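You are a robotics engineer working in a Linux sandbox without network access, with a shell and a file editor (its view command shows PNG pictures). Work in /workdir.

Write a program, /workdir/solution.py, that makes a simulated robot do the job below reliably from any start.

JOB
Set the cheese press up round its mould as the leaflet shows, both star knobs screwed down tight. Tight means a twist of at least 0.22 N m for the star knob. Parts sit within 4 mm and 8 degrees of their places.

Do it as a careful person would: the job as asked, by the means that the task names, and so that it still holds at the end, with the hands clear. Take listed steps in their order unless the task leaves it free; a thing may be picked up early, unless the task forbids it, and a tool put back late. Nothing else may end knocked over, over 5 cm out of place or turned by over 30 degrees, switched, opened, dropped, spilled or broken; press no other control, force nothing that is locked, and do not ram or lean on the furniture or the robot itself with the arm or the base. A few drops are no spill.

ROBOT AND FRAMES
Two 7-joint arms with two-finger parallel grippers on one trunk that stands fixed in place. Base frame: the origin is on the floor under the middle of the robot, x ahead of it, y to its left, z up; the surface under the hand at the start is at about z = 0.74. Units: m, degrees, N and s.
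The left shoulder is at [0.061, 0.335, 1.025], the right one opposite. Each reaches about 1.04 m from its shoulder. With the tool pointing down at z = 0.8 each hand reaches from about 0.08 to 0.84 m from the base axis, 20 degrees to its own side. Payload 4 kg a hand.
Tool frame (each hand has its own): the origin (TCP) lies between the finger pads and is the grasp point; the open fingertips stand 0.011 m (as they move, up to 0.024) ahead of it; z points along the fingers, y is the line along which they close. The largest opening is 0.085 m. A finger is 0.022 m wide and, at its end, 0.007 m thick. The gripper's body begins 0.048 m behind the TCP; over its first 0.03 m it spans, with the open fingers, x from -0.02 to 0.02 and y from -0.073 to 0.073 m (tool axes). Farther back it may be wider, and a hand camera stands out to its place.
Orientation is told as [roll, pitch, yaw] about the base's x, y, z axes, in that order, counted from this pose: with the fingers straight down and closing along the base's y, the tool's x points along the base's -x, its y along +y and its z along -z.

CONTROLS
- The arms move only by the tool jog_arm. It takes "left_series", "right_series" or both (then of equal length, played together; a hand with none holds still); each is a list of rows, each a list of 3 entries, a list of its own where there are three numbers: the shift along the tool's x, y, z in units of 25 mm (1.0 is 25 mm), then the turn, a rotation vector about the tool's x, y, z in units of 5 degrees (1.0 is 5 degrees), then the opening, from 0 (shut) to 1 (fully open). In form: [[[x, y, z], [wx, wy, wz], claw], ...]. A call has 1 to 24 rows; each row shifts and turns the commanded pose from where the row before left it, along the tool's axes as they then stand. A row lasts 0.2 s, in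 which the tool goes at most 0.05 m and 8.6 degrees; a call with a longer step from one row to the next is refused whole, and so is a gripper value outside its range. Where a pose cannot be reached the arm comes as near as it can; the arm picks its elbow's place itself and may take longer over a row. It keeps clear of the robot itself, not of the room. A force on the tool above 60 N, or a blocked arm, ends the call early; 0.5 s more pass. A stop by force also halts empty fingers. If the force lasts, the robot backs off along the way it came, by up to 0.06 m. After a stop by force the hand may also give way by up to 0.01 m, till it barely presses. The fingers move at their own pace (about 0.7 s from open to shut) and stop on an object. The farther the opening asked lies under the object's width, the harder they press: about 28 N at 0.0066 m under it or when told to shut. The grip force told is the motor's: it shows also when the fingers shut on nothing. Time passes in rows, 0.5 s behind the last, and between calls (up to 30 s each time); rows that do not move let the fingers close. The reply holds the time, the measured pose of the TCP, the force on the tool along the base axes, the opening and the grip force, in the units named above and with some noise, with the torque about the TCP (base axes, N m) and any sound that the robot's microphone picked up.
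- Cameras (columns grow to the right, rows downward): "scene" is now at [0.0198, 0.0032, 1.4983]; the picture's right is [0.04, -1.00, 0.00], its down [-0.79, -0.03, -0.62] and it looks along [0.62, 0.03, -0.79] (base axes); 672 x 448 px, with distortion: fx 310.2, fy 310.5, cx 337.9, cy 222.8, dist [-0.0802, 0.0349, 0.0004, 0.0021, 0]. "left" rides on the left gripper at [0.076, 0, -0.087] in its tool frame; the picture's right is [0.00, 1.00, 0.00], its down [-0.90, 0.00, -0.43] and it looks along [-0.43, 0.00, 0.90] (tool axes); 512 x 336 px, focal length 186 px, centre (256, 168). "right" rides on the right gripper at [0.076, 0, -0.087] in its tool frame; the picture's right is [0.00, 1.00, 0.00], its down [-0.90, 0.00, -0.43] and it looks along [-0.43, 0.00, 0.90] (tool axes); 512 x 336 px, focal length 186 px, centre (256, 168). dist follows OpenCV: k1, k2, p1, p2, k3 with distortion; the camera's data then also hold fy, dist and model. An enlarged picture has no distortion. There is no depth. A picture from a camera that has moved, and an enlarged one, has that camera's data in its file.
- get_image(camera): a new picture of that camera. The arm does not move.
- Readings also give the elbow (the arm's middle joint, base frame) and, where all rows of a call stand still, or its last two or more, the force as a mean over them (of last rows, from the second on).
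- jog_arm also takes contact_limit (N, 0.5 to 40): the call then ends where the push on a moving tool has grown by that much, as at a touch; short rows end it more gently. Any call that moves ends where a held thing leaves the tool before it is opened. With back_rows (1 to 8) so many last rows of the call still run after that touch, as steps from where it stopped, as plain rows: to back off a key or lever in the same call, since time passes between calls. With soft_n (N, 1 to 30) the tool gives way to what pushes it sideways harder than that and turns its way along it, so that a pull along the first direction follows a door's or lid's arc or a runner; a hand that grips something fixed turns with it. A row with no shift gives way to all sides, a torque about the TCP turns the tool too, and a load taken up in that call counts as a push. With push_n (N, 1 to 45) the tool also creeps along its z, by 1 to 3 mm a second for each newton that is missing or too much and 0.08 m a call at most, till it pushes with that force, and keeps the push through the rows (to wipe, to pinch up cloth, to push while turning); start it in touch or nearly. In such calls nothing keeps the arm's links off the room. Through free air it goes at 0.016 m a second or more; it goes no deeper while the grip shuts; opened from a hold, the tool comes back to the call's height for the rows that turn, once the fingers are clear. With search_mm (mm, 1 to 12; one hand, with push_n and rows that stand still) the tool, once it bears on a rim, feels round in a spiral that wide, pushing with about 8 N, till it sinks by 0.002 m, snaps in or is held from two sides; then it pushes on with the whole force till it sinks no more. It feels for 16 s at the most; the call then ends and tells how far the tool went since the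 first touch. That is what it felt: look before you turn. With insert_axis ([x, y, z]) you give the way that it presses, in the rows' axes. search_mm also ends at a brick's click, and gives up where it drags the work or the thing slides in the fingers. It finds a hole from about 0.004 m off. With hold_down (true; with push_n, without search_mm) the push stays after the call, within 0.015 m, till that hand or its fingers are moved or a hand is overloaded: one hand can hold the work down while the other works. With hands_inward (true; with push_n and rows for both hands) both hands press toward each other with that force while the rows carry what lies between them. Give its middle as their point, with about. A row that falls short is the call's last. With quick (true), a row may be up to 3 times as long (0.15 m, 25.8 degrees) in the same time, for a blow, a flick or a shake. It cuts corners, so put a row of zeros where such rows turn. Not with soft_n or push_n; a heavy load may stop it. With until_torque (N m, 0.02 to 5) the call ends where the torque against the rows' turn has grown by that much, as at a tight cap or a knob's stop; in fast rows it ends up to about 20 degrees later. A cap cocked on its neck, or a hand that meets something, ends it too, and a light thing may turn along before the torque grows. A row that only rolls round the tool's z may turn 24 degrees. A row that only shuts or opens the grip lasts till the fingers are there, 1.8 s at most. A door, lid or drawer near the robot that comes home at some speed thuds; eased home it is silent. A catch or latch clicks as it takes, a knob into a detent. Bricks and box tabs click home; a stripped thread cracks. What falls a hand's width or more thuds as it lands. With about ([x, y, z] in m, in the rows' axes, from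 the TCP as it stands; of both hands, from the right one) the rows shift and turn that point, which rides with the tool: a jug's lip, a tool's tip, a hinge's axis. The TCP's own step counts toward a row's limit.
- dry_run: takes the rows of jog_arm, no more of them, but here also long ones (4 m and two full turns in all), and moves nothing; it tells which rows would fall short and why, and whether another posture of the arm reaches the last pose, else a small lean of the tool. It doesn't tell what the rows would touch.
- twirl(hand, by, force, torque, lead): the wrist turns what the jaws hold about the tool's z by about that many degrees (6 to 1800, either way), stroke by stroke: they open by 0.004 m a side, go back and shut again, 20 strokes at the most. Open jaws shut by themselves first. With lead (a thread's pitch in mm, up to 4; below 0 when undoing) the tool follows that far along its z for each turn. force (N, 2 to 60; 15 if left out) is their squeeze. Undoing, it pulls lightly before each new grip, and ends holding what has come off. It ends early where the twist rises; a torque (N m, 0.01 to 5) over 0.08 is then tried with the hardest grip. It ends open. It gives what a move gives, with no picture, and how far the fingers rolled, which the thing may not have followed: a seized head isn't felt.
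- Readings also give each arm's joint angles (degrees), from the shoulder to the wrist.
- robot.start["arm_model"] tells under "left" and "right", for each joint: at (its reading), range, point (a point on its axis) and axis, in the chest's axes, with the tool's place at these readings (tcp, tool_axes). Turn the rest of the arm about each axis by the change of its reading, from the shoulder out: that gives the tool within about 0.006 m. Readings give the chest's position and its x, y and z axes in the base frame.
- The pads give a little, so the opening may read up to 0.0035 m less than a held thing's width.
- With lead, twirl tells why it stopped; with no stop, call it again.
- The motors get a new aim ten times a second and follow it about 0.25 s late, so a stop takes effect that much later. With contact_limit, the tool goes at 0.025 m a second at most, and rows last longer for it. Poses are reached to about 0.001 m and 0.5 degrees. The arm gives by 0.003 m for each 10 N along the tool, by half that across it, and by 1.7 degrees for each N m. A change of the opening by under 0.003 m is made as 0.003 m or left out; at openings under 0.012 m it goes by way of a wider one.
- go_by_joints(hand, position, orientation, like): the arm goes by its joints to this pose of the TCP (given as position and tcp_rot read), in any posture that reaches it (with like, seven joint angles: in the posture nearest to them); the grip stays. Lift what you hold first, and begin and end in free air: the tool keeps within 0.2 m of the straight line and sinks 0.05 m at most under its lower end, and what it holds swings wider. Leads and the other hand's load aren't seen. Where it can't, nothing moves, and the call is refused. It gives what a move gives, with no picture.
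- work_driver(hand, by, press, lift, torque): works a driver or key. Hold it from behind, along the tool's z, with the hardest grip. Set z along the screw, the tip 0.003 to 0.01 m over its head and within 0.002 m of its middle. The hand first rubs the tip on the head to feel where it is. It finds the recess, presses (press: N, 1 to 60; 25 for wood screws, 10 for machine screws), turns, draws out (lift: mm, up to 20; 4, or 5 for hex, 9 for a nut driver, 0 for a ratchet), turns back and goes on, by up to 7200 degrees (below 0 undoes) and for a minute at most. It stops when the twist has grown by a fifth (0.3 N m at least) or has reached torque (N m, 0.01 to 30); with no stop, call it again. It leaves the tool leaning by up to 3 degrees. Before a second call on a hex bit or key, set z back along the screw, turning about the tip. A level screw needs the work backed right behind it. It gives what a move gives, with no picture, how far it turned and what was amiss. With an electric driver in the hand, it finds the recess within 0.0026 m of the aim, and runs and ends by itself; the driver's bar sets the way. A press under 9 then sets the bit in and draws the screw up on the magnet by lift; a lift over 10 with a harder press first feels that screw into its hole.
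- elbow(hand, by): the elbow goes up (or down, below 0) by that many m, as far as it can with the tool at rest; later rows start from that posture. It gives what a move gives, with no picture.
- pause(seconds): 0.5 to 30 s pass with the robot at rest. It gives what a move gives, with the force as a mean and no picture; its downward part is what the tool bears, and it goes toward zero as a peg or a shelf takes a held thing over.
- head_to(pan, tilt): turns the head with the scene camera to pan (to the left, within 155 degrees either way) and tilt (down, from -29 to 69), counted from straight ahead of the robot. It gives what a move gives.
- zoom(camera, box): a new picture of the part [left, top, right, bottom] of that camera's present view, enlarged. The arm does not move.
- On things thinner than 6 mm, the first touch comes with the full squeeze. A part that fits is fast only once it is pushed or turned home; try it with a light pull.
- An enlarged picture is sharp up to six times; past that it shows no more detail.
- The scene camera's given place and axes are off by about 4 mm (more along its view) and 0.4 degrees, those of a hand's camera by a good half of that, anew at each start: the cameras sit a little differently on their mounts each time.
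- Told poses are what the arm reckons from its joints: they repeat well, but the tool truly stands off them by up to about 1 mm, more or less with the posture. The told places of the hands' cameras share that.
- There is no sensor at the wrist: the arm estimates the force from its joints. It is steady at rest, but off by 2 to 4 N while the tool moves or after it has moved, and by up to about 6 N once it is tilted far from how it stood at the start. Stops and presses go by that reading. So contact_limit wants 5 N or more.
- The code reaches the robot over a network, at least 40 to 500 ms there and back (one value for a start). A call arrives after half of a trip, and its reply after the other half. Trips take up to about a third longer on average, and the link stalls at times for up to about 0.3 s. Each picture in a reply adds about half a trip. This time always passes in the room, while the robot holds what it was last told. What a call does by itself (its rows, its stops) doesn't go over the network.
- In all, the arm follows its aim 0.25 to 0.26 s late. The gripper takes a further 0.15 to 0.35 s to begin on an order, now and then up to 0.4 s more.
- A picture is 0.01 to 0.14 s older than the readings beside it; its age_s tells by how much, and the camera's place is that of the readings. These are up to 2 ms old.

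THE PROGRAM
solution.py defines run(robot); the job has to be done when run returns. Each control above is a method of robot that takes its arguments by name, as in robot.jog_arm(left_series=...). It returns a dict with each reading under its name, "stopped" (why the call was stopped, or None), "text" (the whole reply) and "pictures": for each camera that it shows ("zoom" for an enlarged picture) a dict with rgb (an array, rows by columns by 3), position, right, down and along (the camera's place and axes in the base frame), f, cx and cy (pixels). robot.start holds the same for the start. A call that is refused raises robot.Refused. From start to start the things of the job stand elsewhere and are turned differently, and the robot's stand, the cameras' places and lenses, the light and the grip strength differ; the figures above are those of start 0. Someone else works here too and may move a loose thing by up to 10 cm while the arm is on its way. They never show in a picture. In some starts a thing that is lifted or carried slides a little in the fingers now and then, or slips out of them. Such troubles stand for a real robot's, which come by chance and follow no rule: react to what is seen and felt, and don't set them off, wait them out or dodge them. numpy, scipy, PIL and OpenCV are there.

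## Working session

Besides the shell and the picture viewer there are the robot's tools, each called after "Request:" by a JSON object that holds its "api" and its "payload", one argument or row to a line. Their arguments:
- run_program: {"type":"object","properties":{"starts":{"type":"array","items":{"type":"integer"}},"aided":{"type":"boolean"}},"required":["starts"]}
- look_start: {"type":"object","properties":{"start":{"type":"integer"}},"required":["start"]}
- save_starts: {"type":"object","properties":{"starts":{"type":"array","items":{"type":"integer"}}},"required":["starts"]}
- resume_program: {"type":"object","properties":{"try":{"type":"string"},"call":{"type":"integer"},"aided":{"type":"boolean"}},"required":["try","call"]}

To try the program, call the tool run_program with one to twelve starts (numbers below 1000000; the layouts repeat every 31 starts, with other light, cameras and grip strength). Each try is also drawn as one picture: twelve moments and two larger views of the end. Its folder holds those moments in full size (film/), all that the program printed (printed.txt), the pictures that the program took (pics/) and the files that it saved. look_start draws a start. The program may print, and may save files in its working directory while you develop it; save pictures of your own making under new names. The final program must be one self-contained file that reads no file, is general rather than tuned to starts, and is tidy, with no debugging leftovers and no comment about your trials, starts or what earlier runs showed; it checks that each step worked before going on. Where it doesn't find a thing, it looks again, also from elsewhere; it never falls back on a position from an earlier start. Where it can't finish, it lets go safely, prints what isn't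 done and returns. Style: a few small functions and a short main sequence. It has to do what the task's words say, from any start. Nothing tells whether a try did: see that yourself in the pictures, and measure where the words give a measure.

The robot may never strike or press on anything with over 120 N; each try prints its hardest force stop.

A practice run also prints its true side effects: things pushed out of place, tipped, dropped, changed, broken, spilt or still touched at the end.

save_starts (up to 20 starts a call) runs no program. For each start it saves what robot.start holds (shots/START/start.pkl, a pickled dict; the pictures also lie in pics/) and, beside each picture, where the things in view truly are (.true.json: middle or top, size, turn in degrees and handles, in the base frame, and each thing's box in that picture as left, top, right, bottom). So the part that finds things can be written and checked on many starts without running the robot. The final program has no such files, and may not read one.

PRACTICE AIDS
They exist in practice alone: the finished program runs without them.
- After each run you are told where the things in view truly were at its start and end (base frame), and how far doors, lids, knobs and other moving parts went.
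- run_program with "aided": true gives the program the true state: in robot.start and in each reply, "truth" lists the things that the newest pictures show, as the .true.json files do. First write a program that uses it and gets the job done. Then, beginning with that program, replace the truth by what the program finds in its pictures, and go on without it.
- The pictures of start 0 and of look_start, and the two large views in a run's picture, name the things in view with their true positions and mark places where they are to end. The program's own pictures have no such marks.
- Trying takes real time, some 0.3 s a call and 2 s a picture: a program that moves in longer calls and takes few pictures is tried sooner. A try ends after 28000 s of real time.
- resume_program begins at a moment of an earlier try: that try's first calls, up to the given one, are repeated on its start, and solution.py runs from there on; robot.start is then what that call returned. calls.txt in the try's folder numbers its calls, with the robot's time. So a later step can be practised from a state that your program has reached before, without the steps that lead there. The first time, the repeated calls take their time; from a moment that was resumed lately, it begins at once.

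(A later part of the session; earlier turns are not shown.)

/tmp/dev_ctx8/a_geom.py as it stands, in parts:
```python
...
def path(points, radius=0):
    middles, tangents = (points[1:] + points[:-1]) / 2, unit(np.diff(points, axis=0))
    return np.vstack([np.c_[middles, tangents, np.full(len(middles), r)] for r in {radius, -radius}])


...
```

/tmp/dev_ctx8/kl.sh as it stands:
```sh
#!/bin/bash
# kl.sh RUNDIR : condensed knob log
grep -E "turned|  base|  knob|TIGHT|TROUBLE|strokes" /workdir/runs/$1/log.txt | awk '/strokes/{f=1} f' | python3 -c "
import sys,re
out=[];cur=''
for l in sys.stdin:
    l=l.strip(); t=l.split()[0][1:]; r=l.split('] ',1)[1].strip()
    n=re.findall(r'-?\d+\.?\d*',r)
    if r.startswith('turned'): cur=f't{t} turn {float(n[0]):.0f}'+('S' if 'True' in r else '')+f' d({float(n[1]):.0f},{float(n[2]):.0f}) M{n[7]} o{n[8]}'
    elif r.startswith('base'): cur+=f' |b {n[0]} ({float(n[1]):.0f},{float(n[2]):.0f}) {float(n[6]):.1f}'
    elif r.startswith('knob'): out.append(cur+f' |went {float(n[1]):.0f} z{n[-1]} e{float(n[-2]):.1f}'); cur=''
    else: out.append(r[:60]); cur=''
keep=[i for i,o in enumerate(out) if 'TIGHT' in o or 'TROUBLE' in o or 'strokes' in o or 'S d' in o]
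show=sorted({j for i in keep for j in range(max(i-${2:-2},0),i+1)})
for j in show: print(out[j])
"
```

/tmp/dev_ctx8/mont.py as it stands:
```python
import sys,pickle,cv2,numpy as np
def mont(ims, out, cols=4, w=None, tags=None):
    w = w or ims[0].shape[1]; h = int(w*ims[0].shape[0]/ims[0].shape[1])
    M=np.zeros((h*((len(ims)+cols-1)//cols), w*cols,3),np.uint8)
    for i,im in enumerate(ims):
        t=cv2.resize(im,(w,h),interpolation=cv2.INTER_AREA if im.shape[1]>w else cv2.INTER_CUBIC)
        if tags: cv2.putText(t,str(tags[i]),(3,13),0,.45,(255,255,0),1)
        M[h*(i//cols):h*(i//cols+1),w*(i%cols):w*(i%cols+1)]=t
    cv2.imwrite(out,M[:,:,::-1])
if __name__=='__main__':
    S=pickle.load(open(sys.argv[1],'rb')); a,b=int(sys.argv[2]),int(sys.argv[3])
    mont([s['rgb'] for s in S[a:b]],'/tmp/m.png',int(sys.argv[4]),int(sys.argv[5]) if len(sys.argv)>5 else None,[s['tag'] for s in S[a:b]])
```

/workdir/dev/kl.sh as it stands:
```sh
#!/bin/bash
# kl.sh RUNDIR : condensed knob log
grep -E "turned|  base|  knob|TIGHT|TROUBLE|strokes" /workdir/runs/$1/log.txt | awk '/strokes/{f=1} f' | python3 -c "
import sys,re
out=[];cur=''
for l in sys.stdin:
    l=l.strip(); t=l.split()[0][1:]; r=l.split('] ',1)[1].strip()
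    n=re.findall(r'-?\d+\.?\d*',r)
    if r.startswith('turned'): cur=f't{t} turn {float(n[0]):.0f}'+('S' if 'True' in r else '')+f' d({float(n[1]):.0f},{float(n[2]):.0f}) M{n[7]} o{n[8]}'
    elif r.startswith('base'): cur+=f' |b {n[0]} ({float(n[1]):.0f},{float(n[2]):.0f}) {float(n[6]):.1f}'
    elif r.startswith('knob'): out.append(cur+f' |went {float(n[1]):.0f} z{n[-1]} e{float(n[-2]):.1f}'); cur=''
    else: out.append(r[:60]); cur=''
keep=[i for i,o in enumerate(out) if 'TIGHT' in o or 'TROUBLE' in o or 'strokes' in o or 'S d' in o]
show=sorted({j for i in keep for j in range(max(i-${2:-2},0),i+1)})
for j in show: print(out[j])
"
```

```bash
cd /workdir; awk -F'[][ ]' '$2>=1745' runs/031_start124/log.txt | grep -v resync | cut -c1-170 | head -90
```

```text
[1748 r4044 c413]   STOP left jog_arm stopped in row 3 (left hand): the torque grew by the amount asked; the commanded pose is now th [633.4  72.9 935.7] [ 1.3  0.  -0.9]
[1748 r4044 c413] turned 1.10 True [ 0.82 -0.61  0.27] [ 1.3  0.  -0.9] -0.01 32.60
[1750 r4051 c414]   base 0.73 [-0.52  0.23 -0.   -0.    0.   -0.94]
[1750 r4052 c414]   knob 0.70 0.14 [-0.04 -0.16  0.74] 155.96
[1754 r4055 c414] TIGHT 1 170.99
[1754 r4055 c414] strokes 3.47 right 0.00 124.86 210
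[1770 r4068 c416]   base 0.55 [ 0.16 -1.39  0.    0.    0.    0.15]
[1770 r4070 c416]   knob 0.69 -0.37 [-1.09  0.65  0.85] 156.36
[1780 r4086 c416] turned 6.96 False [0.41 0.24 0.09] [-0.7 -1.3 -2.9] 0.55 32.30
[1782 r4093 c418]   base 0.48 [-0.14 -5.    0.    0.    0.   -0.12]
[1782 r4095 c418]   knob 0.71 0.26 [0.19 5.02 0.58] 156.36
[1788 r4109 c418]   STOP right jog_arm stopped in row 3 (right hand): the torque grew by the amount asked; the commanded pose is now t [626.1 -90.4 935.3] [-2.1 -1.8 -2. 
[1788 r4109 c418] turned 0.80 True [-0.37  0.22 -0.53] [-2.1 -1.8 -2. ] 0.04 32.60
[1790 r4115 c419]   base 0.53 [ 0.34  6.1  -0.   -0.   -0.   -0.5 ]
[1790 r4117 c420]   knob 0.21 10.26 [-2.57 -1.67 -1.3 ] 156.32
[1790 r4117 c420] TROUBLE the knob is not where it was
[1816 r4145 c428]   ends [(0, 0.59, 165), (179, 0.38, 57)]
[1816 r4145 c428] inspect knob 0.59 2 [634.13  73.7  906.84] 0.49 [-0.18  0.43  0.89]
[1816 r4149 c431]   base 0.68 [-1.05 -0.44  0.   -0.   -0.   -0.19]
[1816 r4149 c431] placed knob [ 0.15 -0.2   0.89] 0.49
[1847 r4181 c440]   ends [(0, 0.61, 174), (180, 0.38, 56)]
[1847 r4181 c440] inspect knob 0.61 2 [625.9  -90.53 907.16] 0.15 [ 1.08 -5.61  0.8 ]
[1847 r4185 c442]   base 0.66 [ 0.17 -0.19  0.   -0.   -0.    0.17]
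[1847 r4185 c442] placed knob [0.38 0.14 0.8 ] 0.15
[1847 r4185 c443] strokes 3.47 left 0.00 84.63 210
[1873 r4206 c444]   base 0.65 [-0.   -0.7  -0.   -0.    0.   -0.13]
[1873 r4208 c445]   knob 0.68 -0.06 [0.05 1.05 1.16] 155.96
[1881 r4212 c445] strokes 3.47 right 0.00 125.27 210
[1896 r4225 c447]   base 0.58 [ 0.83  0.08  0.   -0.   -0.    0.21]
[1896 r4227 c447]   knob 0.70 -0.05 [-1.06  0.4   0.74] 156.36
[1905 r4243 c447] turned 7.07 False [ 0.32  0.45 -0.31] [-2.2 -3.5 -0.7] 0.64 32.30
[1907 r4250 c448]   base 0.45 [-0.12  5.74  0.    0.   -0.   -0.05]
[1907 r4251 c449]   knob 0.28 -0.29 [-1.6  -1.81  4.86] 156.36
[1907 r4251 c449] TROUBLE the knob is not where it was
[1931 r4278 c457]   ends [(0, 0.61, 174), (180, 0.39, 61)]
[1931 r4278 c457] inspect knob 0.61 2 [634.19  73.36 906.53] 0.14 [-0.58 -6.31  0.57]
[1931 r4281 c460]   base 0.67 [-1.03 -5.57  0.   -0.    0.   -0.25]
[1931 r4281 c460] placed knob [0.29 0.1  0.57] 0.14
[1962 r4313 c468]   ends [(0, 0.61, 177), (179, 0.38, 59)]
[1962 r4314 c468] inspect knob 0.61 2 [626.07 -90.77 907.47] 0.26 [ 1.83 -0.2   1.11]
[1962 r4316 c471]   base 0.66 [ 0.38  0.3   0.    0.   -0.    0.09]
[1962 r4316 c471] placed knob [0.69 0.03 1.14] 0.26
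[1962 r4316 c471] strokes 3.47 left 0.00 84.54 210
[1989 r4336 c473]   base 0.65 [-0.09 -0.81 -0.    0.    0.    0.01]
[1989 r4338 c473]   knob 0.67 0.05 [-0.04  0.91  1.19] 155.96
[1996 r4341 c474] strokes 3.47 right 0.00 124.38 210
[2011 r4354 c475]   base 0.42 [ 1.05  8.01  0.    0.   -0.    0.03]
[2011 r4355 c476]   knob 0.16 -9.98 [ 0.19 -1.47  1.23] 156.37
[2011 r4355 c476] TROUBLE the knob is not where it was
[2034 r4380 c484]   ends [(0, 0.6, 174), (179, 0.39, 60)]
[2034 r4380 c484] inspect knob 0.60 2 [634.28  73.58 906.56] 0.07 [-1.02 -8.19  0.61]
[2034 r4383 c487]   base 0.68 [-1.17 -7.35  0.    0.    0.   -0.08]
[2034 r4383 c487] placed knob [0.29 0.17 0.61] 0.07
[2066 r4414 c495]   ends [(0, 0.62, 178), (180, 0.39, 61)]
[2066 r4414 c495] inspect knob 0.62 2 [625.9  -90.75 907.3 ] 0.16 [0.09 0.19 0.97]
[2066 r4417 c497]   base 0.66 [ 0.11  0.1   0.    0.   -0.    0.09]
[2066 r4417 c497] placed knob [0.55 0.11 0.97] 0.16
[2066 r4418 c498] strokes 3.47 left 0.00 84.46 210
[2093 r4436 c498]   elbow left 17.66 15.07 [-0.1   0.2   0.1  -0.1   0.01 -0.  ]
[2094 r4439 c500]   base 0.65 [ 0.28 -0.17 -0.   -0.    0.    0.02]
[2094 r4441 c500]   knob 0.67 -0.06 [-0.14  0.66  0.89] 155.96
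[2101 r4445 c500] strokes 3.47 right 0.00 124.42 210
[2116 r4457 c502]   base 0.59 [ 0.36 -0.1   0.    0.    0.    0.2 ]
[2116 r4458 c502]   knob 0.69 0.17 [-1.28  0.4   0.94] 156.33
[2126 r4474 c502] turned 6.62 False [0.1  0.13 0.32] [-1.3  1.9 -3.1] 0.50 32.30
[2128 r4481 c503]   base 0.48 [-0.25 -5.33  0.    0.    0.   -0.31]
[2128 r4482 c504]   knob 0.70 -0.31 [0.59 5.04 0.8 ] 156.33
[2134 r4494 c504]   STOP right jog_arm stopped in row 3 (right hand): the torque grew by the amount asked; the commanded pose is now t [625.  -90.2 935.8] [-2.7 -0.9 -2.2
[2134 r4494 c504] turned 0.60 True [-0.5   0.7  -0.01] [-2.7 -0.9 -2.2] 0.12 32.30
[2136 r4501 c505]   base 0.56 [ 0.21  5.68  0.   -0.    0.   -0.45]
[2136 r4503 c505]   knob 0.61 -0.48 [-0.65 -4.7   1.68] 156.33
[2143 r4516 c505]   STOP right jog_arm stopped in row 3 (right hand): the torque grew by the amount asked; the commanded pose is now t [623.9 -89.7 935.9] [-2.8 -2.4 -1.8
[2143 r4516 c505] turned 1.30 True [-0.55  0.19  0.09] [-2.8 -2.4 -1.8] 0.13 32.60
[2145 r4522 c506]   base 0.46 [-0.33 -5.49 -0.    0.    0.   -0.54]
[2145 r4524 c507]   knob 0.71 -0.41 [0.68 4.71 0.59] 156.33
[2149 r4526 c507] TIGHT 0 -1.20
[2149 r4527 c507] strokes 3.47 left 0.00 83.46 210
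[2164 r4540 c509]   base 0.70 [-0.17  5.06 -0.    0.    0.   -0.09]
[2164 r4542 c509]   knob 0.67 -0.06 [ 0.05 -0.08  1.04] 155.96
[2174 r4557 c509] turned 7.76 False [ 0.14 -0.1   1.19] [0.9 0.1 4.6] 0.04 33.30
[2176 r4564 c511]   base 0.67 [-0.1  -0.13 -0.    0.   -0.    0.12]
[2176 r4566 c512]   knob 0.70 0.68 [0.06 0.16 0.8 ] 155.95
[2184 r4580 c512]   STOP left jog_arm stopped in row 4 (left hand): the torque grew by the amount asked; the commanded pose is now th [635.9  73.5 936. ] [1.4 0.3 1.2]
[2184 r4580 c512] turned 6.00 True [ 0.16 -0.34  0.59] [1.4 0.3 1.2] 0.31 32.30
[2186 r4587 c513]   base 0.61 [-0.25 -0.06 -0.    0.   -0.   -0.02]
[2186 r4589 c514]   knob 0.73 -0.37 [0.19 0.02 0.7 ] 155.96
[2194 r4606 c514] turned 6.60 False [-0.01 -2.9  -0.41] [ 3.8 -3.5  1. ] 0.72 32.60
[2196 r4614 c515]   base 0.67 [-7.92 -1.74 -0.   -0.   -0.   -5.37]
[2196 r4616 c516]   knob 0.72 0.28 [ 0.   -0.07  0.68] 155.96
[2202 r4618 c516] TIGHT 1 0.59
```

```bash
cd /workdir; for s in 124 125 126 127 128 129 130 131 132 133 135; do echo "== $s"; dev/kl.sh 031_start$s 3 | grep -B3 "TIGHT [012]" | grep -v "^--" | cut -c1-100 | sed 's/ o3[0-9.]*//; s/ e-\?[0-9.]*$//' | awk '{printf "%s%s", $0, (/TIGHT/ ? "\n" : " ; ")}' | sed 's/t[0-9]* turn/T/g; s/ d([-0-9,]*)//g; s/|b [0-9.]* /b/g; s/ |went/ w/g; s/strokes [0-9.]* //g'; done
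```

```text
== 124
T 14 M0.46 b(-0,1) 0.0 w 14 z156.37 ; T 8S M0.15 b(-0,0) -0.7 w 3 z156.36 ; T 0S M0.24 b(-0,0) -0.5 w 0 z156.36 ; TIGHT 0 56.46
T 13S M0.05 b(0,-0) -0.1 w 11 z155.96 ; T 1S M-0.10 b(-0,-0) 0.0 w -0 z155.96 ; T 1S M-0.01 b(-1,0) -0.9 w 0 z155.96 ; TIGHT 1 170.99
T 7 M0.50 b(-0,-5) -0.3 w -0 z156.33 ; T 1S M0.12 b(0,6) -0.5 w -0 z156.33 ; T 1S M0.13 b(-0,-5) -0.5 w -0 z156.33 ; TIGHT 0 -1.20
T 8 M0.04 b(-0,-0) 0.1 w 1 z155.95 ; T 6S M0.31 b(-0,-0) -0.0 w -0 z155.96 ; T 7 M0.72 b(-8,-2) -5.4 w 0 z155.96 ; TIGHT 1 0.59
== 125
T 8 M0.05 b(-0,-0) -0.2 w -0 z156.29 ; T 7S M-0.05 b(-1,0) 0.2 w 0 z156.29 ; T 4S M0.02 b(0,-1) -1.1 w 0 z156.29 ; TIGHT 0 0.08
T 8 M0.00 b(-0,-0) 0.1 w 0 z155.96 ; T 8 M-0.06 b(-0,0) -0.0 w 0 z155.96 ; T 4S M-0.12 b(0,-0) -0.1 w -1 z155.96 ; TIGHT 1 170.96
T 8 M0.02 b(-0,-0) -0.0 w 0 z156.29 ; T 7 M0.39 b(-1,-0) -0.1 w 0 z156.29 ; T 2S M-0.11 b(-1,0) -0.5 w -1 z156.29 ; TIGHT 2 -0.80
== 126
T 12S M-0.02 b(0,-0) -0.1 w 10 z156.32 ; T 1S M-0.16 b(0,1) 0.0 w -1 z156.33 ; T 1S M-0.13 b(-0,-0) -0.0 w 0 z156.33 ; TIGHT 0 17.08
T 4S M0.02 b(1,6) -0.0 w 4 z155.95 ; T 1S M0.06 b(-1,-6) -0.9 w -1 z155.96 ; T 1S M0.23 b(-2,-1) -1.2 w -0 z155.96 ; TIGHT 1 170.17
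 b(1,-1) 0.1 w -0 z156.33 ; T 2S M0.00 b(-0,-0) 0.0 w -1 z156.33 ; T 2S M-0.07 b(-0,0) -0.1 w 1 z156.33 ; TIGHT 2 0.28
== 127
T 14 M0.13 b(0,0) -0.0 w -0 z156.35 ; T 8 M-0.03 b(-0,0) -0.0 w 0 z156.35 ; T 4S M-0.25 b(0,-0) -0.1 w -1 z156.35 ; TIGHT 0 57.77
T 14 M-0.10 b(0,-0) -0.1 w 0 z155.95 ; T 6S M-0.15 b(0,0) -0.0 w -0 z155.95 ; T 1S M-0.15 b(0,-0) -0.1 w -0 z155.96 ; TIGHT 1 171.30
T 8 M-0.09 b(0,0) -0.0 w 0 z156.35 ; T 8 M-0.25 b(3,0) -0.1 w 0 z156.35 ; T 2S M-0.32 b(-4,-0) -0.1 w -1 z156.35 ; TIGHT 2 -0.05
== 128
T 8 M0.05 b(-0,-0) -0.0 w -0 z156.24 ; T 8 M-0.03 b(0,0) -0.1 w -0 z156.24 ; T 4S M-0.07 b(-0,-0) -0.0 w -1 z156.24 ; TIGHT 0 89.06
T 11S M0.04 b(-0,-0) 0.0 w 9 z155.96 ; T 1S M-0.04 b(0,0) 0.0 w 1 z155.96 ; T 0S M-0.05 b(-0,-0) -0.5 w -0 z155.96 ; TIGHT 1 171.58
T 8 M0.09 b(0,-0) -0.0 w -0 z156.24 ; T 7S M0.12 b(-1,-0) -0.0 w 0 z156.24 ; T 7 M0.38 b(-0,-0) -0.1 w 0 z156.24 ; TIGHT 2 1.28
== 129
T 8 M-0.01 b(-3,1) 2.8 w 10 z156.21 ; T 3S M-0.19 b(4,-0) -2.9 w -3 z156.22 ; T 0S M-0.05 b(-1,0) 0.2 w -1 z156.23 ; TIGHT 0 94.93
T 1S M-0.19 b(-0,-0) -0.1 w -1 z156.23 ; T 7 M0.26 b(-0,0) -0.1 w 1 z156.22 ; T 7 M0.17 b(-0,-0) -0.1 w -0 z156.22 ; TIGHT 0 1.81
T 13 M0.36 b(-0,-1) 0.1 w 4 z155.96 ; T 2S M-0.09 b(0,0) -0.1 w -1 z155.97 ; T 5S M-0.03 b(-2,-0) -2.0 w 1 z155.96 ; TIGHT 1 171.52
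T 8 M-0.10 b(0,-0) 0.0 w 0 z156.22 ; T 3S M-0.20 b(-0,-0) 0.1 w -1 z156.22 ; T 3S M-0.02 b(-0,0) -0.0 w 1 z156.22 ; TIGHT 2 -0.06
== 130
T 14 M0.07 b(-0,0) -0.0 w 14 z156.30 ; T 3S M0.01 b(-0,-0) 0.0 w 1 z156.30 ; T 1S M-0.08 b(0,1) -0.7 w -1 z156.30 ; TIGHT 0 72.68
T 14 M0.14 b(-0,-1) 0.3 w 13 z155.96 ; T 10S M-0.06 b(-0,0) -0.1 w 1 z155.95 ; T 3S M0.02 b(0,-0) -0.7 w 0 z155.95 ; TIGHT 1 171.98
 b(2,-0) 0.2 w -0 z156.30 ; T 4S M-0.09 b(-0,-0) -0.3 w 1 z156.30 ; T 1S M-0.02 b(-0,0) -0.9 w -0 z156.30 ; TIGHT 2 0.29
== 131
T 14 M0.21 b(-1,0) -0.0 w 6 z156.36 ; T 9S M0.00 b(-0,0) -0.5 w -0 z156.36 ; T 0S M0.00 b(0,0) -0.9 w -1 z156.37 ; TIGHT 0 54.26
T 14 M0.18 b(-4,-2) -2.9 w 10 z155.96 ; T 1S M-0.15 b(-1,-0) -0.5 w -1 z155.96 ; T 3S M-0.17 b(-3,-1) -1.8 w 0 z155.96 ; TIGHT 1 170.60
 b(0,-0) 0.1 w -0 z156.37 ; T 1S M-0.04 b(1,-0) -0.0 w -0 z156.37 ; T 2S M0.09 b(-0,0) -0.2 w 0 z156.37 ; TIGHT 2 0.26
== 132
T 14 M0.30 b(-1,-0) -0.2 w 6 z156.36 ; T 7S M0.03 b(-1,1) -0.3 w -0 z156.36 ; T 1S M0.08 b(0,-0) -0.9 w -1 z156.37 ; TIGHT 0 53.86
T 14 M0.15 b(-0,-0) -0.1 w 14 z155.97 ; T 5S M-0.12 b(-0,-0) -0.1 w 4 z155.96 ; T 1S M-0.12 b(-0,-0) -0.2 w -1 z155.96 ; TIGHT 1 170.60
 b(1,-1) 0.0 w 0 z156.36 ; T 4S M0.15 b(0,0) 0.1 w 1 z156.36 ; T 1S M0.05 b(-0,0) -0.5 w -1 z156.36 ; TIGHT 2 -0.06
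== 133
T 9S M0.03 b(-0,0) -0.3 w 9 z156.29 ; T 0S M-0.10 b(0,0) -0.7 w -1 z156.30 ; T 1S M-0.23 b(2,1) -0.6 w 0 z156.30 ; TIGHT 0 73.58
T 7 M0.22 b(0,-0) -0.2 w -0 z156.29 ; T 2S M-0.06 b(-0,-0) -0.1 w -0 z156.29 ; T 1S M0.04 b(-0,0) -0.3 w -0 z156.29 ; TIGHT 0 0.80
T 8 M0.21 b(0,-0) 0.0 w 0 z155.93 ; T 4S M-0.06 b(-1,-0) -1.0 w -2 z155.94 ; T 8 M0.00 b(-11,-2) -6.3 w 1 z155.93 ; TIGHT 1 -0.10
== 135
T 7 M0.60 b(-0,0) 0.0 w 0 z156.27 ; T 7 M0.49 b(-0,-0) 0.0 w 0 z156.27 ; T 8 M0.44 b(-0,0) -0.2 w -0 z156.27 ; TIGHT 0 81.15
T 8 M0.00 b(0,0) -0.0 w 0 z155.96 ; T 7 M0.44 b(-0,0) -0.0 w -0 z155.96 ; T 8 M0.22 b(0,-0) -0.0 w 0 z155.96 ; TIGHT 1 171.40
T 8 M0.00 b(-0,-0) 0.0 w 0 z156.27 ; T 4S M0.03 b(0,0) -0.0 w -0 z156.27 ; T 7 M0.45 b(-0,-1) 0.0 w 0 z156.27 ; TIGHT 2 0.27
```

```bash
cd /workdir; cat > /tmp/kz.py <<'E'
import re,sys,glob
for d in sorted(glob.glob('/workdir/runs/'+sys.argv[1]+'*')):
    out=[];M=None
    for l in open(d+'/log.txt'):
        r=l.split('] ',1)[1].strip(); n=re.findall(r'-?\d+\.?\d*',r)
        if r.startswith('strokes'): out.append('\n  '+r.split()[2][0].upper()+':')
        elif r.startswith('turned'): M=(float(n[0]),'True' in r,float(n[7]))
        elif r.startswith('knob') and M:
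            if float(n[-1])<157.6: out.append(f"{float(n[-1])-150:.2f}{'S' if M[1] else ''}/{M[2]*100:.0f}")
            M=None
    print(d[-12:],' '.join(out))
E
python3 /tmp/kz.py 031_start13[0-4]; python3 /tmp/kz.py 028_start9[57]
```

```text
031_start130 
  L: 7.42/-9 7.11/17 6.80/2 6.55/12 
  R: 7.44/5 6.71/7 6.56/0 6.53/2 6.48/7 6.44/7 6.40/6 6.35/1 6.30/7 6.30S/1 6.30S/-8 
  L: 6.52/12 6.47/18 6.42/6 6.37/3 6.33/-30 6.28/5 6.24/16 6.19/12 6.14/17 6.10/23 6.05/22 6.00/24 5.96/14 5.95S/-6 5.95S/2 
  R: 6.30S/-9 6.30S/-2
031_start131 
  L: 7.45/-8 6.55/-27 
  R: 7.44/6 6.71/6 6.55/7 6.53/6 6.48/19 6.43/4 6.38/14 6.36/21 6.36S/0 6.37S/0 
  L: 6.52/-6 6.48/-13 6.43/-10 6.38/0 6.33/5 6.28/3 6.23/-9 6.18/-18 6.14/12 6.09/15 6.04/0 5.99/11 5.96/18 5.96S/-15 5.96S/-17 
  R: 6.37S/-4 6.37S/9
031_start132 
  L: 7.43/-2 6.71/-2 6.55/4 
  R: 7.43/28 6.70/19 6.55/21 6.51/19 6.48/20 6.43/12 6.38/17 6.36/30 6.36S/3 6.37S/8 
  L: 6.53/6 6.48/7 6.43/5 6.39/5 6.35/22 6.30/13 6.25/11 6.21/0 6.16/16 6.11/16 6.07/7 6.02/14 5.97/15 5.96S/-12 5.96S/-12 
  R: 6.36S/15 6.36S/5
031_start133 
  L: 7.42/-4 6.69/5 6.55/-13 
  R: 7.43/16 6.70/0 6.55/-2 6.53/9 6.47/-9 6.43/15 6.37/-21 6.33/0 6.29S/3 6.30S/-10 6.30S/-23 
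  L: 6.53/9 6.48/11 6.43/11 6.38/12 6.34/23 6.29/7 6.24/10 6.20/7 6.15/-2 6.10/29 6.05/19 6.01/26 5.96/20 5.96S/5 
  L: 5.93/32 
  R: 6.29/24 6.29/22 6.29S/-6 6.29S/4 
  L: 5.93/21 5.94S/-6 5.93/0
031_start134 
  R: 7.43/-10 6.69/-11 6.55/-10 
  R: 7.44/7 6.73/-4 6.55/1 6.52/0 6.48/1 6.43/-7 6.38/3 6.33/3 6.31S/-4 6.31/53 
  R: 6.52/8 6.47/2 6.43/2 6.38/2 6.33/6 6.28/11 6.24/-4 6.19/5 6.14/7 6.10/14 6.07/3 6.03/15 5.98/16 5.95S/-7 5.96S/-29 5.96S/-14 
  R: 6.32S/-7 6.32S/-5
/028_start95 
  L: 7.43/-7 6.70/-5 6.30/-14 
  R: 7.45/17 6.72/18 6.50/14 6.50/8 6.50S/4 6.50/29 
  L: 6.23/-7 6.16/-6 6.09/0 6.03/-6 5.96/5 5.89/2 5.82/-5 5.75/2 5.70/11 5.71S/-24 5.70S/-29 
  R: 6.50/49 6.50/32 6.50/30
/028_start97 
  L: 7.44/-6 6.50/-8 6.30/-15 
  R: 7.27/18 6.76/13 6.50/1 6.45S/7 6.45S/3 6.41/26 
  L: 7.27/16 6.98S/-15 6.99S/9 6.98S/-2 6.98S/-17 6.99S/-23 6.99S/-16 6.99S/-21 6.99S/-11 6.99S/-6 6.98S/-7 6.99S/-3 6.99S/-19 6.99S/-16 6.99S/-6 6.99S/-7 6.98S/-7 6.99S/-18 6.99S/-10 6.98S/-17 6.98S/-8 6.98S/-7 6.99S/-14 6.98S/-21 6.99S/-21 6.98S/-3 6.99S/-6 6.98S/-23 6.98S/2 6.99S/-19 6.99S/10 6.99S/-1 6.99S/-18 6.98S/-14 6.98S/-23 6.98S/-25 6.99S/-11 6.98S/-7 6.98S/-4 6.98S/11 6.98S/3 6.98S/-3 6.99S/-4 6.99S/-19 6.98S/-5 6.98S/-22 6.99S/-8 6.98S/-4 6.99S/-12 6.99S/-27 6.98S/-24 6.98S/-23 6.99S/-24 6.99S/-12 6.99S/-14 6.98S/-16 6.99S/-14 6.99S/-6 6.99S/4 6.99S/-9 6.99S/-15 6.99S/-14 6.98S/-25 6.98S/-13 6.99S/-6 6.99S/-8 6.98S/6 6.99S/-9 6.99S/-12 6.98S/-10 6.98S/-8 6.99S/-19 6.98S/-14 6.98S/7 6.99S/-12 6.99S/-30 6.98S/-7 6.99S/-23 6.99S/0 6.99S/-6 6.99S/0 6.98S/-33 6.99S/-15 6.99S/4 6.99S/-12 6.99S/-22 6.99S/-24 6.99S/10 6.99S/-34 6.99S/1 
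  L: 7.14S/-23 7.12S/-15 7.13S/-8 7.14S/-16 7.12S/-15 7.14S/-25 
  R: 7.56S/-31 7.53S/-19 7.54S/-26 
  L: 7.13S/3 7.14S/-9 7.13S/-7 7.12S/-13 7.12S/-9 7.12S/-6
```

```bash
cd /workdir; w() { awk -F'[][ ]' -v a=$2 -v b=$3 '$2>=a && $2<=b' runs/031_start$1/log.txt | grep -vE "resync|elbow|survey" | sed -E 's/^\[([0-9]+) r[0-9]+ c[0-9]+\] +/\1 /; s/  +/ /g' | cut -c1-200; echo; }; w 126 670 780; w 127 450 540; w 135 675 830
```

```text
670 grip spring 21.50 [-1.8 1. 0.7] [-0.29 0.42 0.04 0.31 -0.06 0.15]
675 held spring steady [(0.54, [1.0, 0.0, 0.8, 0.1, 0.0, -0.1]), (0.51, [0.0, -0.0, 1.9, 0.4, -0.4, -0.0]), (0.53, [0.3, -0.0, 1.6, 0.4, -0.2, -0.0])] 21.50
675 base 0.28 [ 4.33 -6.47 -0. -0. -0. -5.76]
682 above [ 0.84 0.24 -0.52 0.18 0.34 0.12]
684 STOP left jog_arm stopped in row 10 (left hand): the force on the tool changed by as much as was asked; the comma [634.4 45.3 951.5] [-2.3 -0.6 0.9]
684 lowered [ 0.84 0.04 52.98 0.17 0.24 0.12] [-2.7 -0.3 -0.1] [-2.3 -0.6 0.9] [ 0.02 -0.21 0.14]
688 held spring steady [(0.53, [0.0, 0.0, 0.0, 0.1, 0.0, -0.0]), (0.53, [0.0, 0.0, 0.0, 0.3, 0.1, 0.0]), (0.54, [0.5, 0.0, -0.6, 0.1, 0.1, 0.0])] 21.50
688 base 0.59 [ 5.68 -2.18 -0. 0. -0. -1.49]
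694 above [-0.49 0.61 -0.24 -0.25 -0.31 -0.38]
701 lowered [-0.49 0.31 0.26 -0.25 -0.31 0.12] [-1.6 0.2 -0.2] [-3.6 1. 1.4] [-0.19 -0.53 -0.01]
717 ends [(24, 0.42, 36)]
717 inspect spring 0.42 2 [639.54 34.78 860.02] 24.26 [-0.2 -1.69 -5.96]
717 base 0.56 [ 0.11 -0.13 -0.01 -0. -0. 0.23]
717 placed spring [-1.54 -6.96 -4.48] 24.26
717 TROUBLE the spring does not sit right
740 base 0.45 [ 0.18 -0.03 -0. 0.01 -0. 0.17]
752 ends [(2, 0.45, 40)]
752 inspect spring 0.45 2 [642.32 43.43 859.33] 2.48 [1.36 3.63 0.52]
752 base 0.54 [-0.49 0.59 -0. 0. 0. -0.48]
752 placed spring [ 1.11 1.2 -5.17] 2.48

451 ends [(1, 0.58, 216), (178, 0.43, 52)]
451 inspect spring cup 0.58 2 [428.83 419.93 750.49] 0.69 [-0.27 -2.58 2.67]
451 plan spring cup 3.10 (left 12.00 12.00 11.04 -74.33)
469 check spring cup 0.71 [-0.64 -0.28 -0.81 -0.14 0.23 0. ]
475 grip spring cup 20.50 [-0.9 -0.1 1.4] [-0.06 0.24 -0.06 -0.02 0.1 -0.24]
475 TROUBLE the fingers missed the spring cup
492 base 0.43 [ 0.27 -0.14 0. -0. 0. 0.1 ]

682 above [ 0.01 -0.77 -1.17 -0. 0.09 0.13]
687 STOP right jog_arm stopped in row 19 (right hand): the force on the tool changed by as much as was asked; the comm [735.6 2.8 910.5] [-0.1 -2.8 1.3]
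687 lowered [ 0.11 -0.67 21.63 -0. 0.09 0.13] [ 0.2 -2.6 1.2] [-0.1 -2.8 1.3] [-0.27 -0.15 0.15]
706 OFF right [ -1.4 -3.3 -28.4 0.82 -0.06 -1.29] [ 17.5 57.4 8. 53.8 -43.4 58.2 -100.3] []
706 felt [-1.29 -3.97 -6.77 0.81 0.03 -1.16] [-2.4 1.1 5.1] [ 0.19 -0.09 0.27]
712 OFF right [ 2.28 -5.86 -4.52 -0.41 0.03 0.54] [ 17.3 55.4 9.2 49.4 -41.6 64.1 -103.9] []
728 ends [(6, 0.69, 171), (175, 0.47, 45)]
728 inspect spring cup 0.69 2 [735.49 7.3 855.95] 5.91 [-0.42 0.64 2.1 ]
728 base 0.43 [ 2.01 -1.92 0. -0. -0. -2.89]
728 placed spring cup [ 0.46 -0.66 -4.55] 5.91
760 ends [(3, 0.45, 63)]
760 inspect spring 0.45 2 [661.73 275.64 752.65] 2.67 [-2.15 -2.73 4.86]
760 plan spring 1.77 (left 9.45 12.00 -21.53 -17.18)
770 check spring 0.49 [-0.84 0.33 -0.57 0.26 0.45 -0.02]
776 grip spring 22.10 [ 1.8 -0.3 0.6] [ 0.23 0.16 0.26 -0.15 0.09 0.04]
781 held spring steady [(0.43, [0.9, -0.0, 0.7, 0.2, -0.1, -0.1]), (0.49, [-1.1, 0.0, 5.4, 0.1, 2.6, -0.0]), (0.49, [1.1, 0.0, 0.1, 0.2, -3.1, -0.0])] 22.10
781 base 0.18 [-1.76 1.57 0. -0. 0. -0.41]
781 TROUBLE the base is not where it was
796 laid [ 0.33 -0.14 0.26 0.09 -0.11 -0.01] [ 0.1 -0.8 1.1]
814 base 0.18 [ 2.97 -16.1 -0. 0. 0. -6.46]
```

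```bash
cd /workdir; w() { awk -F'[][ ]' -v a=$2 -v b=$3 '$2>=a && $2<=b' runs/031_start$1/log.txt | grep -vE "resync|elbow|survey" | sed -E 's/^\[([0-9]+) r[0-9]+ c[0-9]+\] +/\1 /; s/  +/ /g' | cut -c1-200; echo; }; w 135 812 900;  w 127 492 600; cat dev/vm.py; for s in 124 125 126 127 128 129 130 131 132 133 134 135; do grep "  base " runs/031_start$s/log.txt | awk '{print $5}' | sort -n | awk '{a[NR]=$1} END {print NR, a[1],a[2],a[3],a[4],a[6],a[10],a[int(NR/2)]}'; done
```

```text
814 base 0.18 [ 2.97 -16.1 -0. 0. 0. -6.46]
852 base 0.48 [-1.26 -0.67 -0. -0. 0. -0.2 ]
864 ends [(1, 0.51, 78)]
864 inspect spring 0.51 2 [662.66 275.31 751.47] 1.06 [-0.82 0.33 -0.87]
864 plan spring 2.28 (left 22.00 22.00 43.42 14.74)
878 check spring 0.59 [-0.19 0.25 0.45 -0.16 0.04 0. ]
884 grip spring 22.10 [ 0.7 -1.1 0.7] [-0.09 -0.1 0.38 -0. 0. 0.18]
889 held spring steady [(0.54, [0.3, 0.0, 0.2, 0.1, 0.1, -0.1]), (0.51, [0.2, 0.0, -0.6, 0.1, -3.8, 0.0]), (0.57, [1.9, -0.0, -1.9, -0.3, 0.4, -0.1])] 22.10
889 base 0.55 [-0.68 0.05 -0. 0. 0. -0.03]
898 above [ 0.16 -0.7 -0.44 0.19 -0.05 -0.1 ]

492 base 0.43 [ 0.27 -0.14 0. -0. 0. 0.1 ]
544 ends [(1, 0.58, 213), (171, 0.43, 48)]
544 inspect spring cup 0.58 2 [459.65 336.08 750.86] 1.13 [ 0.26 -1.59 2.4 ]
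544 plan spring cup 3.10 (left 12.00 12.00 -8.96 -74.23)
561 check spring cup 0.74 [-1.51 0.04 -0.81 0.08 0.38 0. ]
567 grip spring cup 28.10 [-0.5 0.3 0.6] [ 0.6 -0.03 -0.26 0.08 -0.11 -0.26]
573 held spring cup steady [(0.74, [-0.3, -0.0, -0.2, 0.1, 0.2, -0.1]), (0.71, [-0.1, -0.0, -0.4, 0.1, 0.4, -0.1]), (0.78, [-1.0, 0.0, 0.9, 0.1, -0.4, 0.0])] 28.10
573 base 0.67 [-0.28 -0.6 0. 0. -0. -0.1 ]
580 above [ 0.53 -0.19 0.11 -0.25 0.04 0.28]
588 lowered [ 0.43 -0.09 -0.09 0.06 0.03 -0.04] [-0.9 0.2 0.5] [-0.4 0.1 1.3] [-0.19 -0.14 0. ]

"""vm.py run first last cols width : montage of the run's overlay pictures"""
import sys,glob,cv2,os
sys.path.insert(0,'/workdir/dev')
from mont import mont
run=sorted(glob.glob('/workdir/runs/'+sys.argv[1]+'*'))[0]
F=sorted(glob.glob(run+'/v*.jpg'))
sel=[]
for a in sys.argv[2].split(','):
    if a[0].isdigit():
        lo,_,hi=a.partition('-'); sel+=[f for f in F if int(lo)<=int(os.path.basename(f)[1:4])<=int(hi or lo)]
    else: sel+=[f for f in F if a in os.path.basename(f)]
mont([cv2.imread(f)[:,:,::-1] for f in sel],'/tmp/m.png',int(sys.argv[3]) if len(sys.argv)>3 else 3,int(sys.argv[4]) if len(sys.argv)>4 else 512,[os.path.basename(f)[:-4] for f in sel])
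96 0.42 0.44 0.45 0.46 0.48 0.52 0.62
85 0.45 0.45 0.48 0.48 0.51 0.52 0.63
80 0.24 0.28 0.42 0.45 0.47 0.49 0.60
82 0.43 0.45 0.46 0.48 0.50 0.54 0.62
86 0.45 0.47 0.47 0.48 0.48 0.54 0.62
115 0.00 0.30 0.30 0.34 0.38 0.44 0.64
93 0.38 0.39 0.39 0.39 0.43 0.47 0.55
76 0.33 0.43 0.44 0.45 0.48 0.55 0.63
79 0.38 0.41 0.42 0.44 0.46 0.50 0.60
94 0.19 0.22 0.39 0.41 0.44 0.47 0.60
79 0.48 0.48 0.48 0.49 0.53 0.57 0.66
116 0.18 0.18 0.40 0.43 0.45 0.49 0.69
```

```bash
cd /workdir; python3 - <<'E'
import re
n=0
import glob,os
F=sorted(glob.glob('runs/031_start124/v*.jpg'))
print([os.path.basename(f)[1:-4] for f in F[-62:-30]])
E
```

```text
['223_base', '224_knob', '225_base', '226_knob', '227_base', '228_knob', '229_base', '230_knob', '231_base', '232_knob', '233_see_knob', '234_see_knob', '235_base', '236_base', '237_see_knob', '238_see_knob', '239_base', '240_base', '241_base', '242_knob', '243_base', '244_knob', '245_base', '246_knob', '247_see_knob', '248_see_knob', '249_base', '250_base', '251_see_knob', '252_see_knob', '253_base', '254_base']
```

```bash
cd /workdir; cat dev/u.py /tmp/case.py
```

```text
"""offline header: exec(open('/workdir/dev/u.py').read())"""
import glob,os,sys,json
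sys.path.insert(0,'/workdir/dev')
from mont import mont
for _f in ['a_geom.py','b_view.py','c_fit.py','d_parts.py','e_arm.py','f_plan.py']+sorted(os.path.basename(x) for x in glob.glob('/workdir/dev/g_*.py'))+['h_job.py','z_dev.py','y_aided.py']:
    exec(compile(open('/workdir/dev/'+_f).read(),_f,'exec'))
def note(*a): print(*[fmt(x) for x in a])
def dev_shot(*a): pass
def load(run):
    p=sorted(glob.glob('/workdir/runs/'+run+'*'))[0]; out={}
    with open(p+'/views.pkl','rb') as f:
        while True:
            try: d=pickle.load(f)
            except EOFError: break
            out[d['n']]=d
    return out
def mk(d,pose=None):
    v=View(dict(d,rgb=cv2.imdecode(d['png'],1)),d['pose'] if pose is None else pose,[] if d['opening'] is None else [fingers(round(d['opening'])).placed(d['tool'])]); v.tool=d['tool']; return v
def draw(v,shape,pose,col=(0,255,0),k=2,im=None):
    if im is None: im=cv2.resize(v.rgb,None,fx=k,fy=k,interpolation=cv2.INTER_CUBIC)
    for u in v.outline(shape,pose)[1]: cv2.circle(im,tuple(np.round((u+.5)*k-.5).astype(int).tolist()),1,col,-1)
    return im
exec(open('/workdir/dev/u.py').read())
class FR:
    class Refused(Exception): pass
    def __init__(s):
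        s.start=pickle.load(open('/workdir/shots/0/start.pkl','rb'))
def case(run, tag):
    st=eval(open(f'/workdir/runs/{run}/states.txt').read().strip().split('\n')[-1])
    b=resumed(FR(),st)
    V=load(run); d=[v for v in V.values() if v['tag']=='see '+tag][-1]
    step=next(s for s in b.steps if s.part not in b.seated); step.part.pose=bedded(d['fits'][0])
    return b,step
```

```bash
cd /workdir; python3 dev/vm.py 031_start124 227,229,231,232 2 760
```

```text
(no output)
```

View /tmp/m.png

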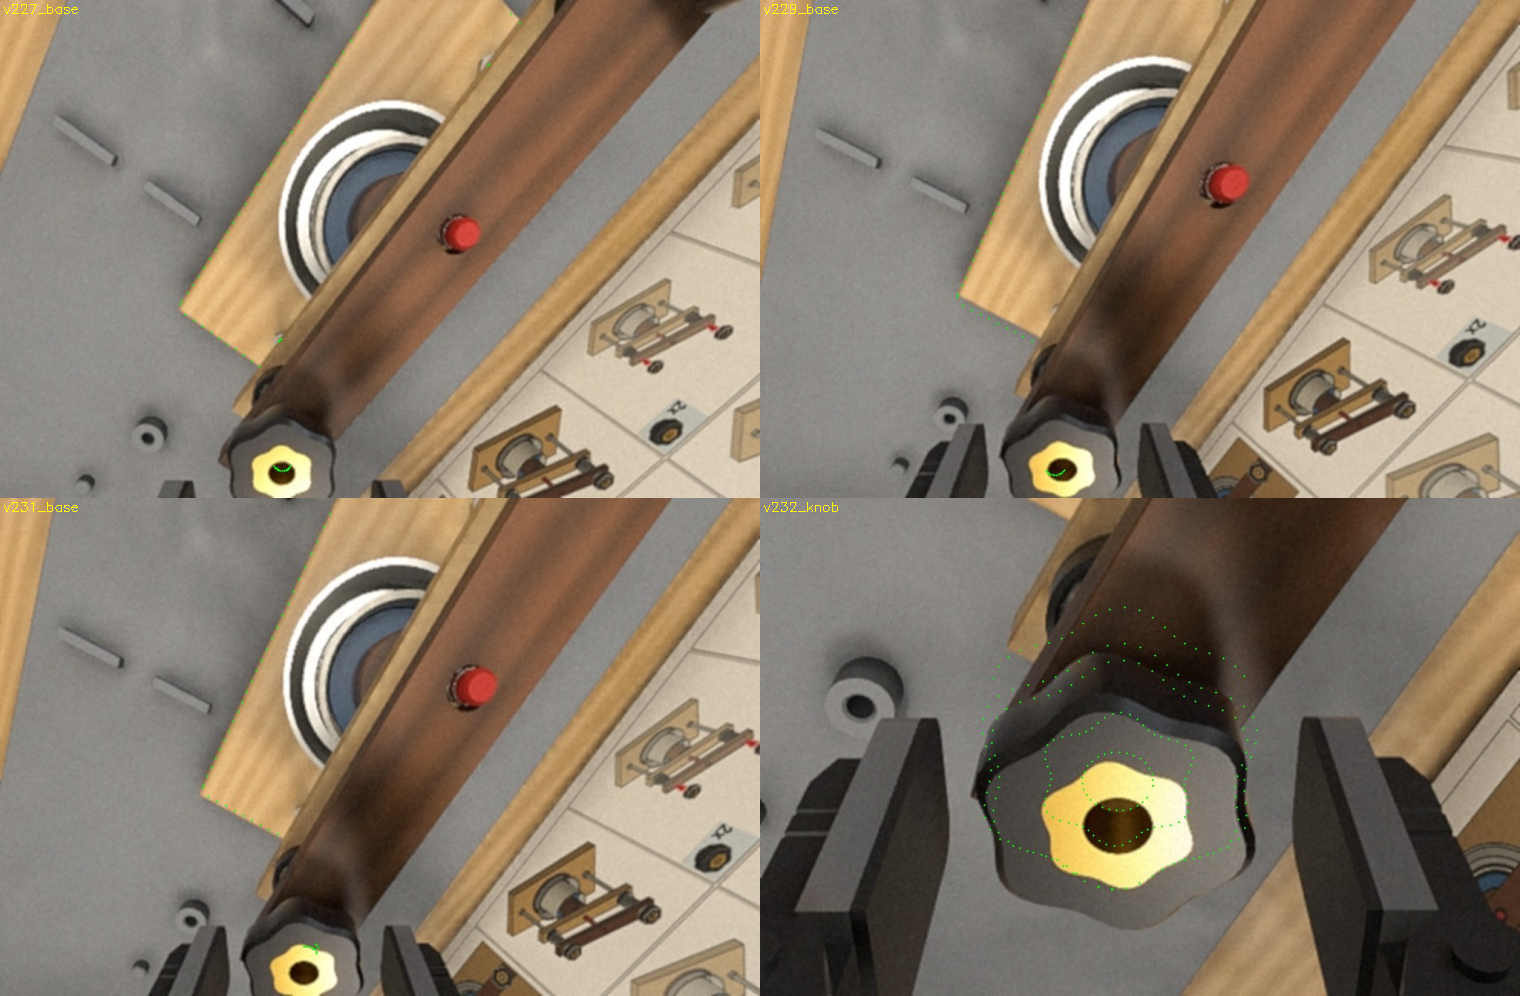

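```bash
cd /workdir; w() { awk -F'[][ ]' -v a=$2 -v b=$3 '$2>=a && $2<=b' runs/031_start$1/log.txt | grep -vE "resync|elbow|survey" | sed -E 's/^\[([0-9]+) r[0-9]+ c[0-9]+\] +/\1 /; s/  +/ /g' | cut -c1-160; echo; }; w 133 1925 2005;  w 129 1255 1330; w 129 2120 2175; w 126 1615 1660; w 125 1460 1500
cat > /tmp/lowb.py <<'E'
import glob,os,re,sys
for d in sorted(glob.glob('/workdir/runs/'+sys.argv[1]+'*')):
    L=[l for l in open(d+'/log.txt') if '  base ' in l]
    print(d[-3:],[(l.split()[0][1:],l.split()[4]) for l in L if float(l.split()[4])<.4])
E
python3 /tmp/lowb.py 031
```

```text
1929 turned 13.80 False [0.29 0.01 0.02] [-0.8 -0.3 1.6] 0.26 33.70
1930 base 0.68 [-0.11 0.32 -0. -0. -0. 0.06]
1930 knob 0.67 12.96 [-0.17 -0.1 0.52] 156.01
1938 turned 13.50 False [ 0.15 -0.21 0.16] [3.9 0.5 0.6] 0.20 33.70
1940 base 0.70 [ 0.14 -0.14 -0. -0. 0. 0.01]
1940 knob 0.69 13.33 [-0.2 -0.09 0.52] 155.96
1948 STOP left jog_arm stopped in row 7 (left hand): the torque grew by the amount asked; the commanded pose is now th [646.4 133.9 935.7] [ 1.8 0. -0.2]
1948 turned 10.60 True [0.42 0.62 0.3 ] [ 1.8 0. -0.2] 0.05 32.30
1950 base 0.75 [-0.01 0.51 -0. 0. 0. 0.04]
1950 knob 0.69 1.27 [-0.13 0.04 0.57] 155.96
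1957 OFF left [-0.97 -4.72 -0.01 -0.22 -0.02 0.3 ] [ 10.5 49.2 -20.5 53.8 15.4 79.1 84.7] []
1957 turned 7.70 False [-0.97 -4.72 -0.01] [ 3.2 -5.4 1.2] 0.32 32.30
1960 base 0.22 [-17.3 -6.38 0. 0. 0. -8.8 ]
1960 TROUBLE the base is not where it was
1964 OFF left [ 1.04 4.14 -0.3 0.13 0.13 -0.29] [ 10.5 48.6 -20.6 51.1 15.3 82.5 85.6] []
1973 ends [(1, 0.6, 173), (179, 0.37, 51)]
1973 inspect knob 0.60 2 [644.51 128.28 906.33] 0.61 [-1.32 -5.46 0.37]
1973 base 0.19 [-8.2 0.28 0. -0. 0. -6.28]
1973 TROUBLE the base is not where it was
1999 base 0.44 [-11.86 -6.16 0. -0. -0. -6.67]

1260 ends [(90, 0.5, 170), (90, 0.3, 28)]
1260 inspect knob 0.50 3 [583.11 242.42 767.61] 89.97 [-5.16 1.06 0.77]
1260 plan knob 7.54 (left 45.04 45.00 90.48 -77.14)
1274 check knob 0.58 [ 0.16 1.34 -0.31 -0.12 0.03 0.06]
1279 grip knob 34.00 [-0.7 0.5 3.1] [-0.2 0.02 -0.13 0.19 0.14 0.29]
1291 held knob steady [(0.7, [1.1, 0.0, 0.8, -0.2, 0.3, 0.2]), (0.37, [3.1, -0.0, -3.1, 0.1, 2.3, 0.1]), (0.73, [1.4, 0.0, 0.4, -0.1, 1.2, 0.4])] 34.00
1291 base 0.00 [-3.01 -2.44 0. -0. -0. -2.99]
1291 TROUBLE the base is not where it was
1310 laid [-0.5 -1.08 0.37 -0.12 0.27 0.05] [-1.5 1.6 2. ]

2120 base 0.38 [-2.94 0.85 -0. 0. 0. 2.75]
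2120 knob 0.68 10.28 [-0.01 -0.12 0.36] 156.21
2127 STOP left jog_arm stopped in row 3 (left hand): the torque grew by the amount asked; the commanded pose is now th [701.4 -17.1 937.8] [-3.8 1. 0.7]
2127 turned 3.03 True [-0.5 0.53 -0.08] [-3.8 1. 0.7] -0.19 33.10
2129 base 0.34 [ 4.11 -0.38 -0. 0. 0. -2.9 ]
2129 knob 0.65 -2.83 [0.09 0.18 0.27] 156.22
2136 STOP left jog_arm stopped in row 3 (left hand): the torque grew by the amount asked; the commanded pose is now th [702.1 -17.3 937.8] [-2.2 0.5 0.7]
2136 turned 0.34 True [ 0.13 -0.06 -0.1 ] [-2.2 0.5 0.7] -0.05 33.10
2138 base 0.34 [-0.57 0.16 -0. 0. 0. 0.25]
2138 knob 0.66 -1.42 [-0.04 -0.25 0.59] 156.23
2143 TIGHT 0 94.93
2143 strokes 7.84 left 12.00 24.65 90
2146 base 0.30 [-1.78 0.36 0. -0. -0. -7.55]
2146 knob 0.12 -28.98 [ 2.1 -1.06 0.87] 156.66
2146 TROUBLE the knob is not where it was
2158 ends [(0, 0.62, 183), (180, 0.39, 58)]
2158 inspect knob 0.62 2 [755.12 138.85 907.44] 0.15 [13.59 -3.68 0.88]
2158 base 0.30 [ 8.58 -1.27 0. -0. 0. -0.24]
2158 placed knob [ 4.51 -2.42 0.88] 0.15

1615 turned 13.70 False [ 0.41 -0.1 0.29] [ 2.2 -1.5 1.8] 0.10 32.80
1617 base 0.63 [-0.23 -0.15 0. 0. 0. -0.16]
1617 knob 0.66 13.89 [0.48 0.14 0.51] 156.43
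1625 turned 13.70 False [0.27 0.26 0.14] [ 0.8 -1.5 1.3] 0.04 32.80
1627 base 0.24 [-1.84 -3.11 0. 0. -0. 2.47]
1627 TROUBLE the base is not where it was
1642 ends [(0, 0.59, 166), (180, 0.39, 60)]
1642 inspect knob 0.59 2 [641.38 40.15 906.6 ] 0.42 [0.87 0.27 0.05]
1642 base 0.57 [-0.02 -0.4 0. -0. -0. 0.04]
1642 placed knob [-0.29 -0.3 0.05] 0.42

1464 turned 13.90 False [ 0.2 -0.29 0.36] [ 1.4 -1.1 3.3] 0.13 32.40
1466 base 0.60 [ 0.19 -5.72 0. -0. -0. -0.2 ]
1466 knob 0.68 -0.16 [-0.03 5.72 0.57] 156.31
1472 STOP right jog_arm stopped in row 4 (right hand): the torque grew by the amount asked; the commanded pose is now t [ 601. -133.3 935.9] [ 0.8 -0.1 1.6]
1472 turned 4.70 True [-0.78 0.24 0.13] [ 0.8 -0.1 1.6] -0.05 32.90
1474 base 0.70 [-1.17 5.84 0. -0. -0. -0.46]
1474 knob 0.23 0.29 [ 1.19 -1.8 4.26] 156.31
1474 TROUBLE the knob is not where it was
1486 ends [(0, 0.64, 187), (180, 0.42, 79)]
1486 inspect knob 0.64 2 [587.63 29.47 906.46] 0.37 [ 0.01 0.43 -0.09]
1486 base 0.58 [ 0. -0.16 0. -0. -0. 0.14]
1486 placed knob [-0.34 0.03 -0.09] 0.37

124 []
125 []
126 [('675', '0.28'), ('1627', '0.24')]
127 []
128 []
129 [('1291', '0.00'), ('1824', '0.39'), ('2120', '0.38'), ('2129', '0.34'), ('2138', '0.34'), ('2146', '0.30'), ('2158', '0.30')]
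130 [('124', '0.38'), ('231', '0.39'), ('792', '0.39'), ('894', '0.39')]
131 [('547', '0.33')]
132 [('822', '0.38')]
133 [('1289', '0.39'), ('1960', '0.22'), ('1973', '0.19')]
134 []
135 [('781', '0.18'), ('814', '0.18')]
```

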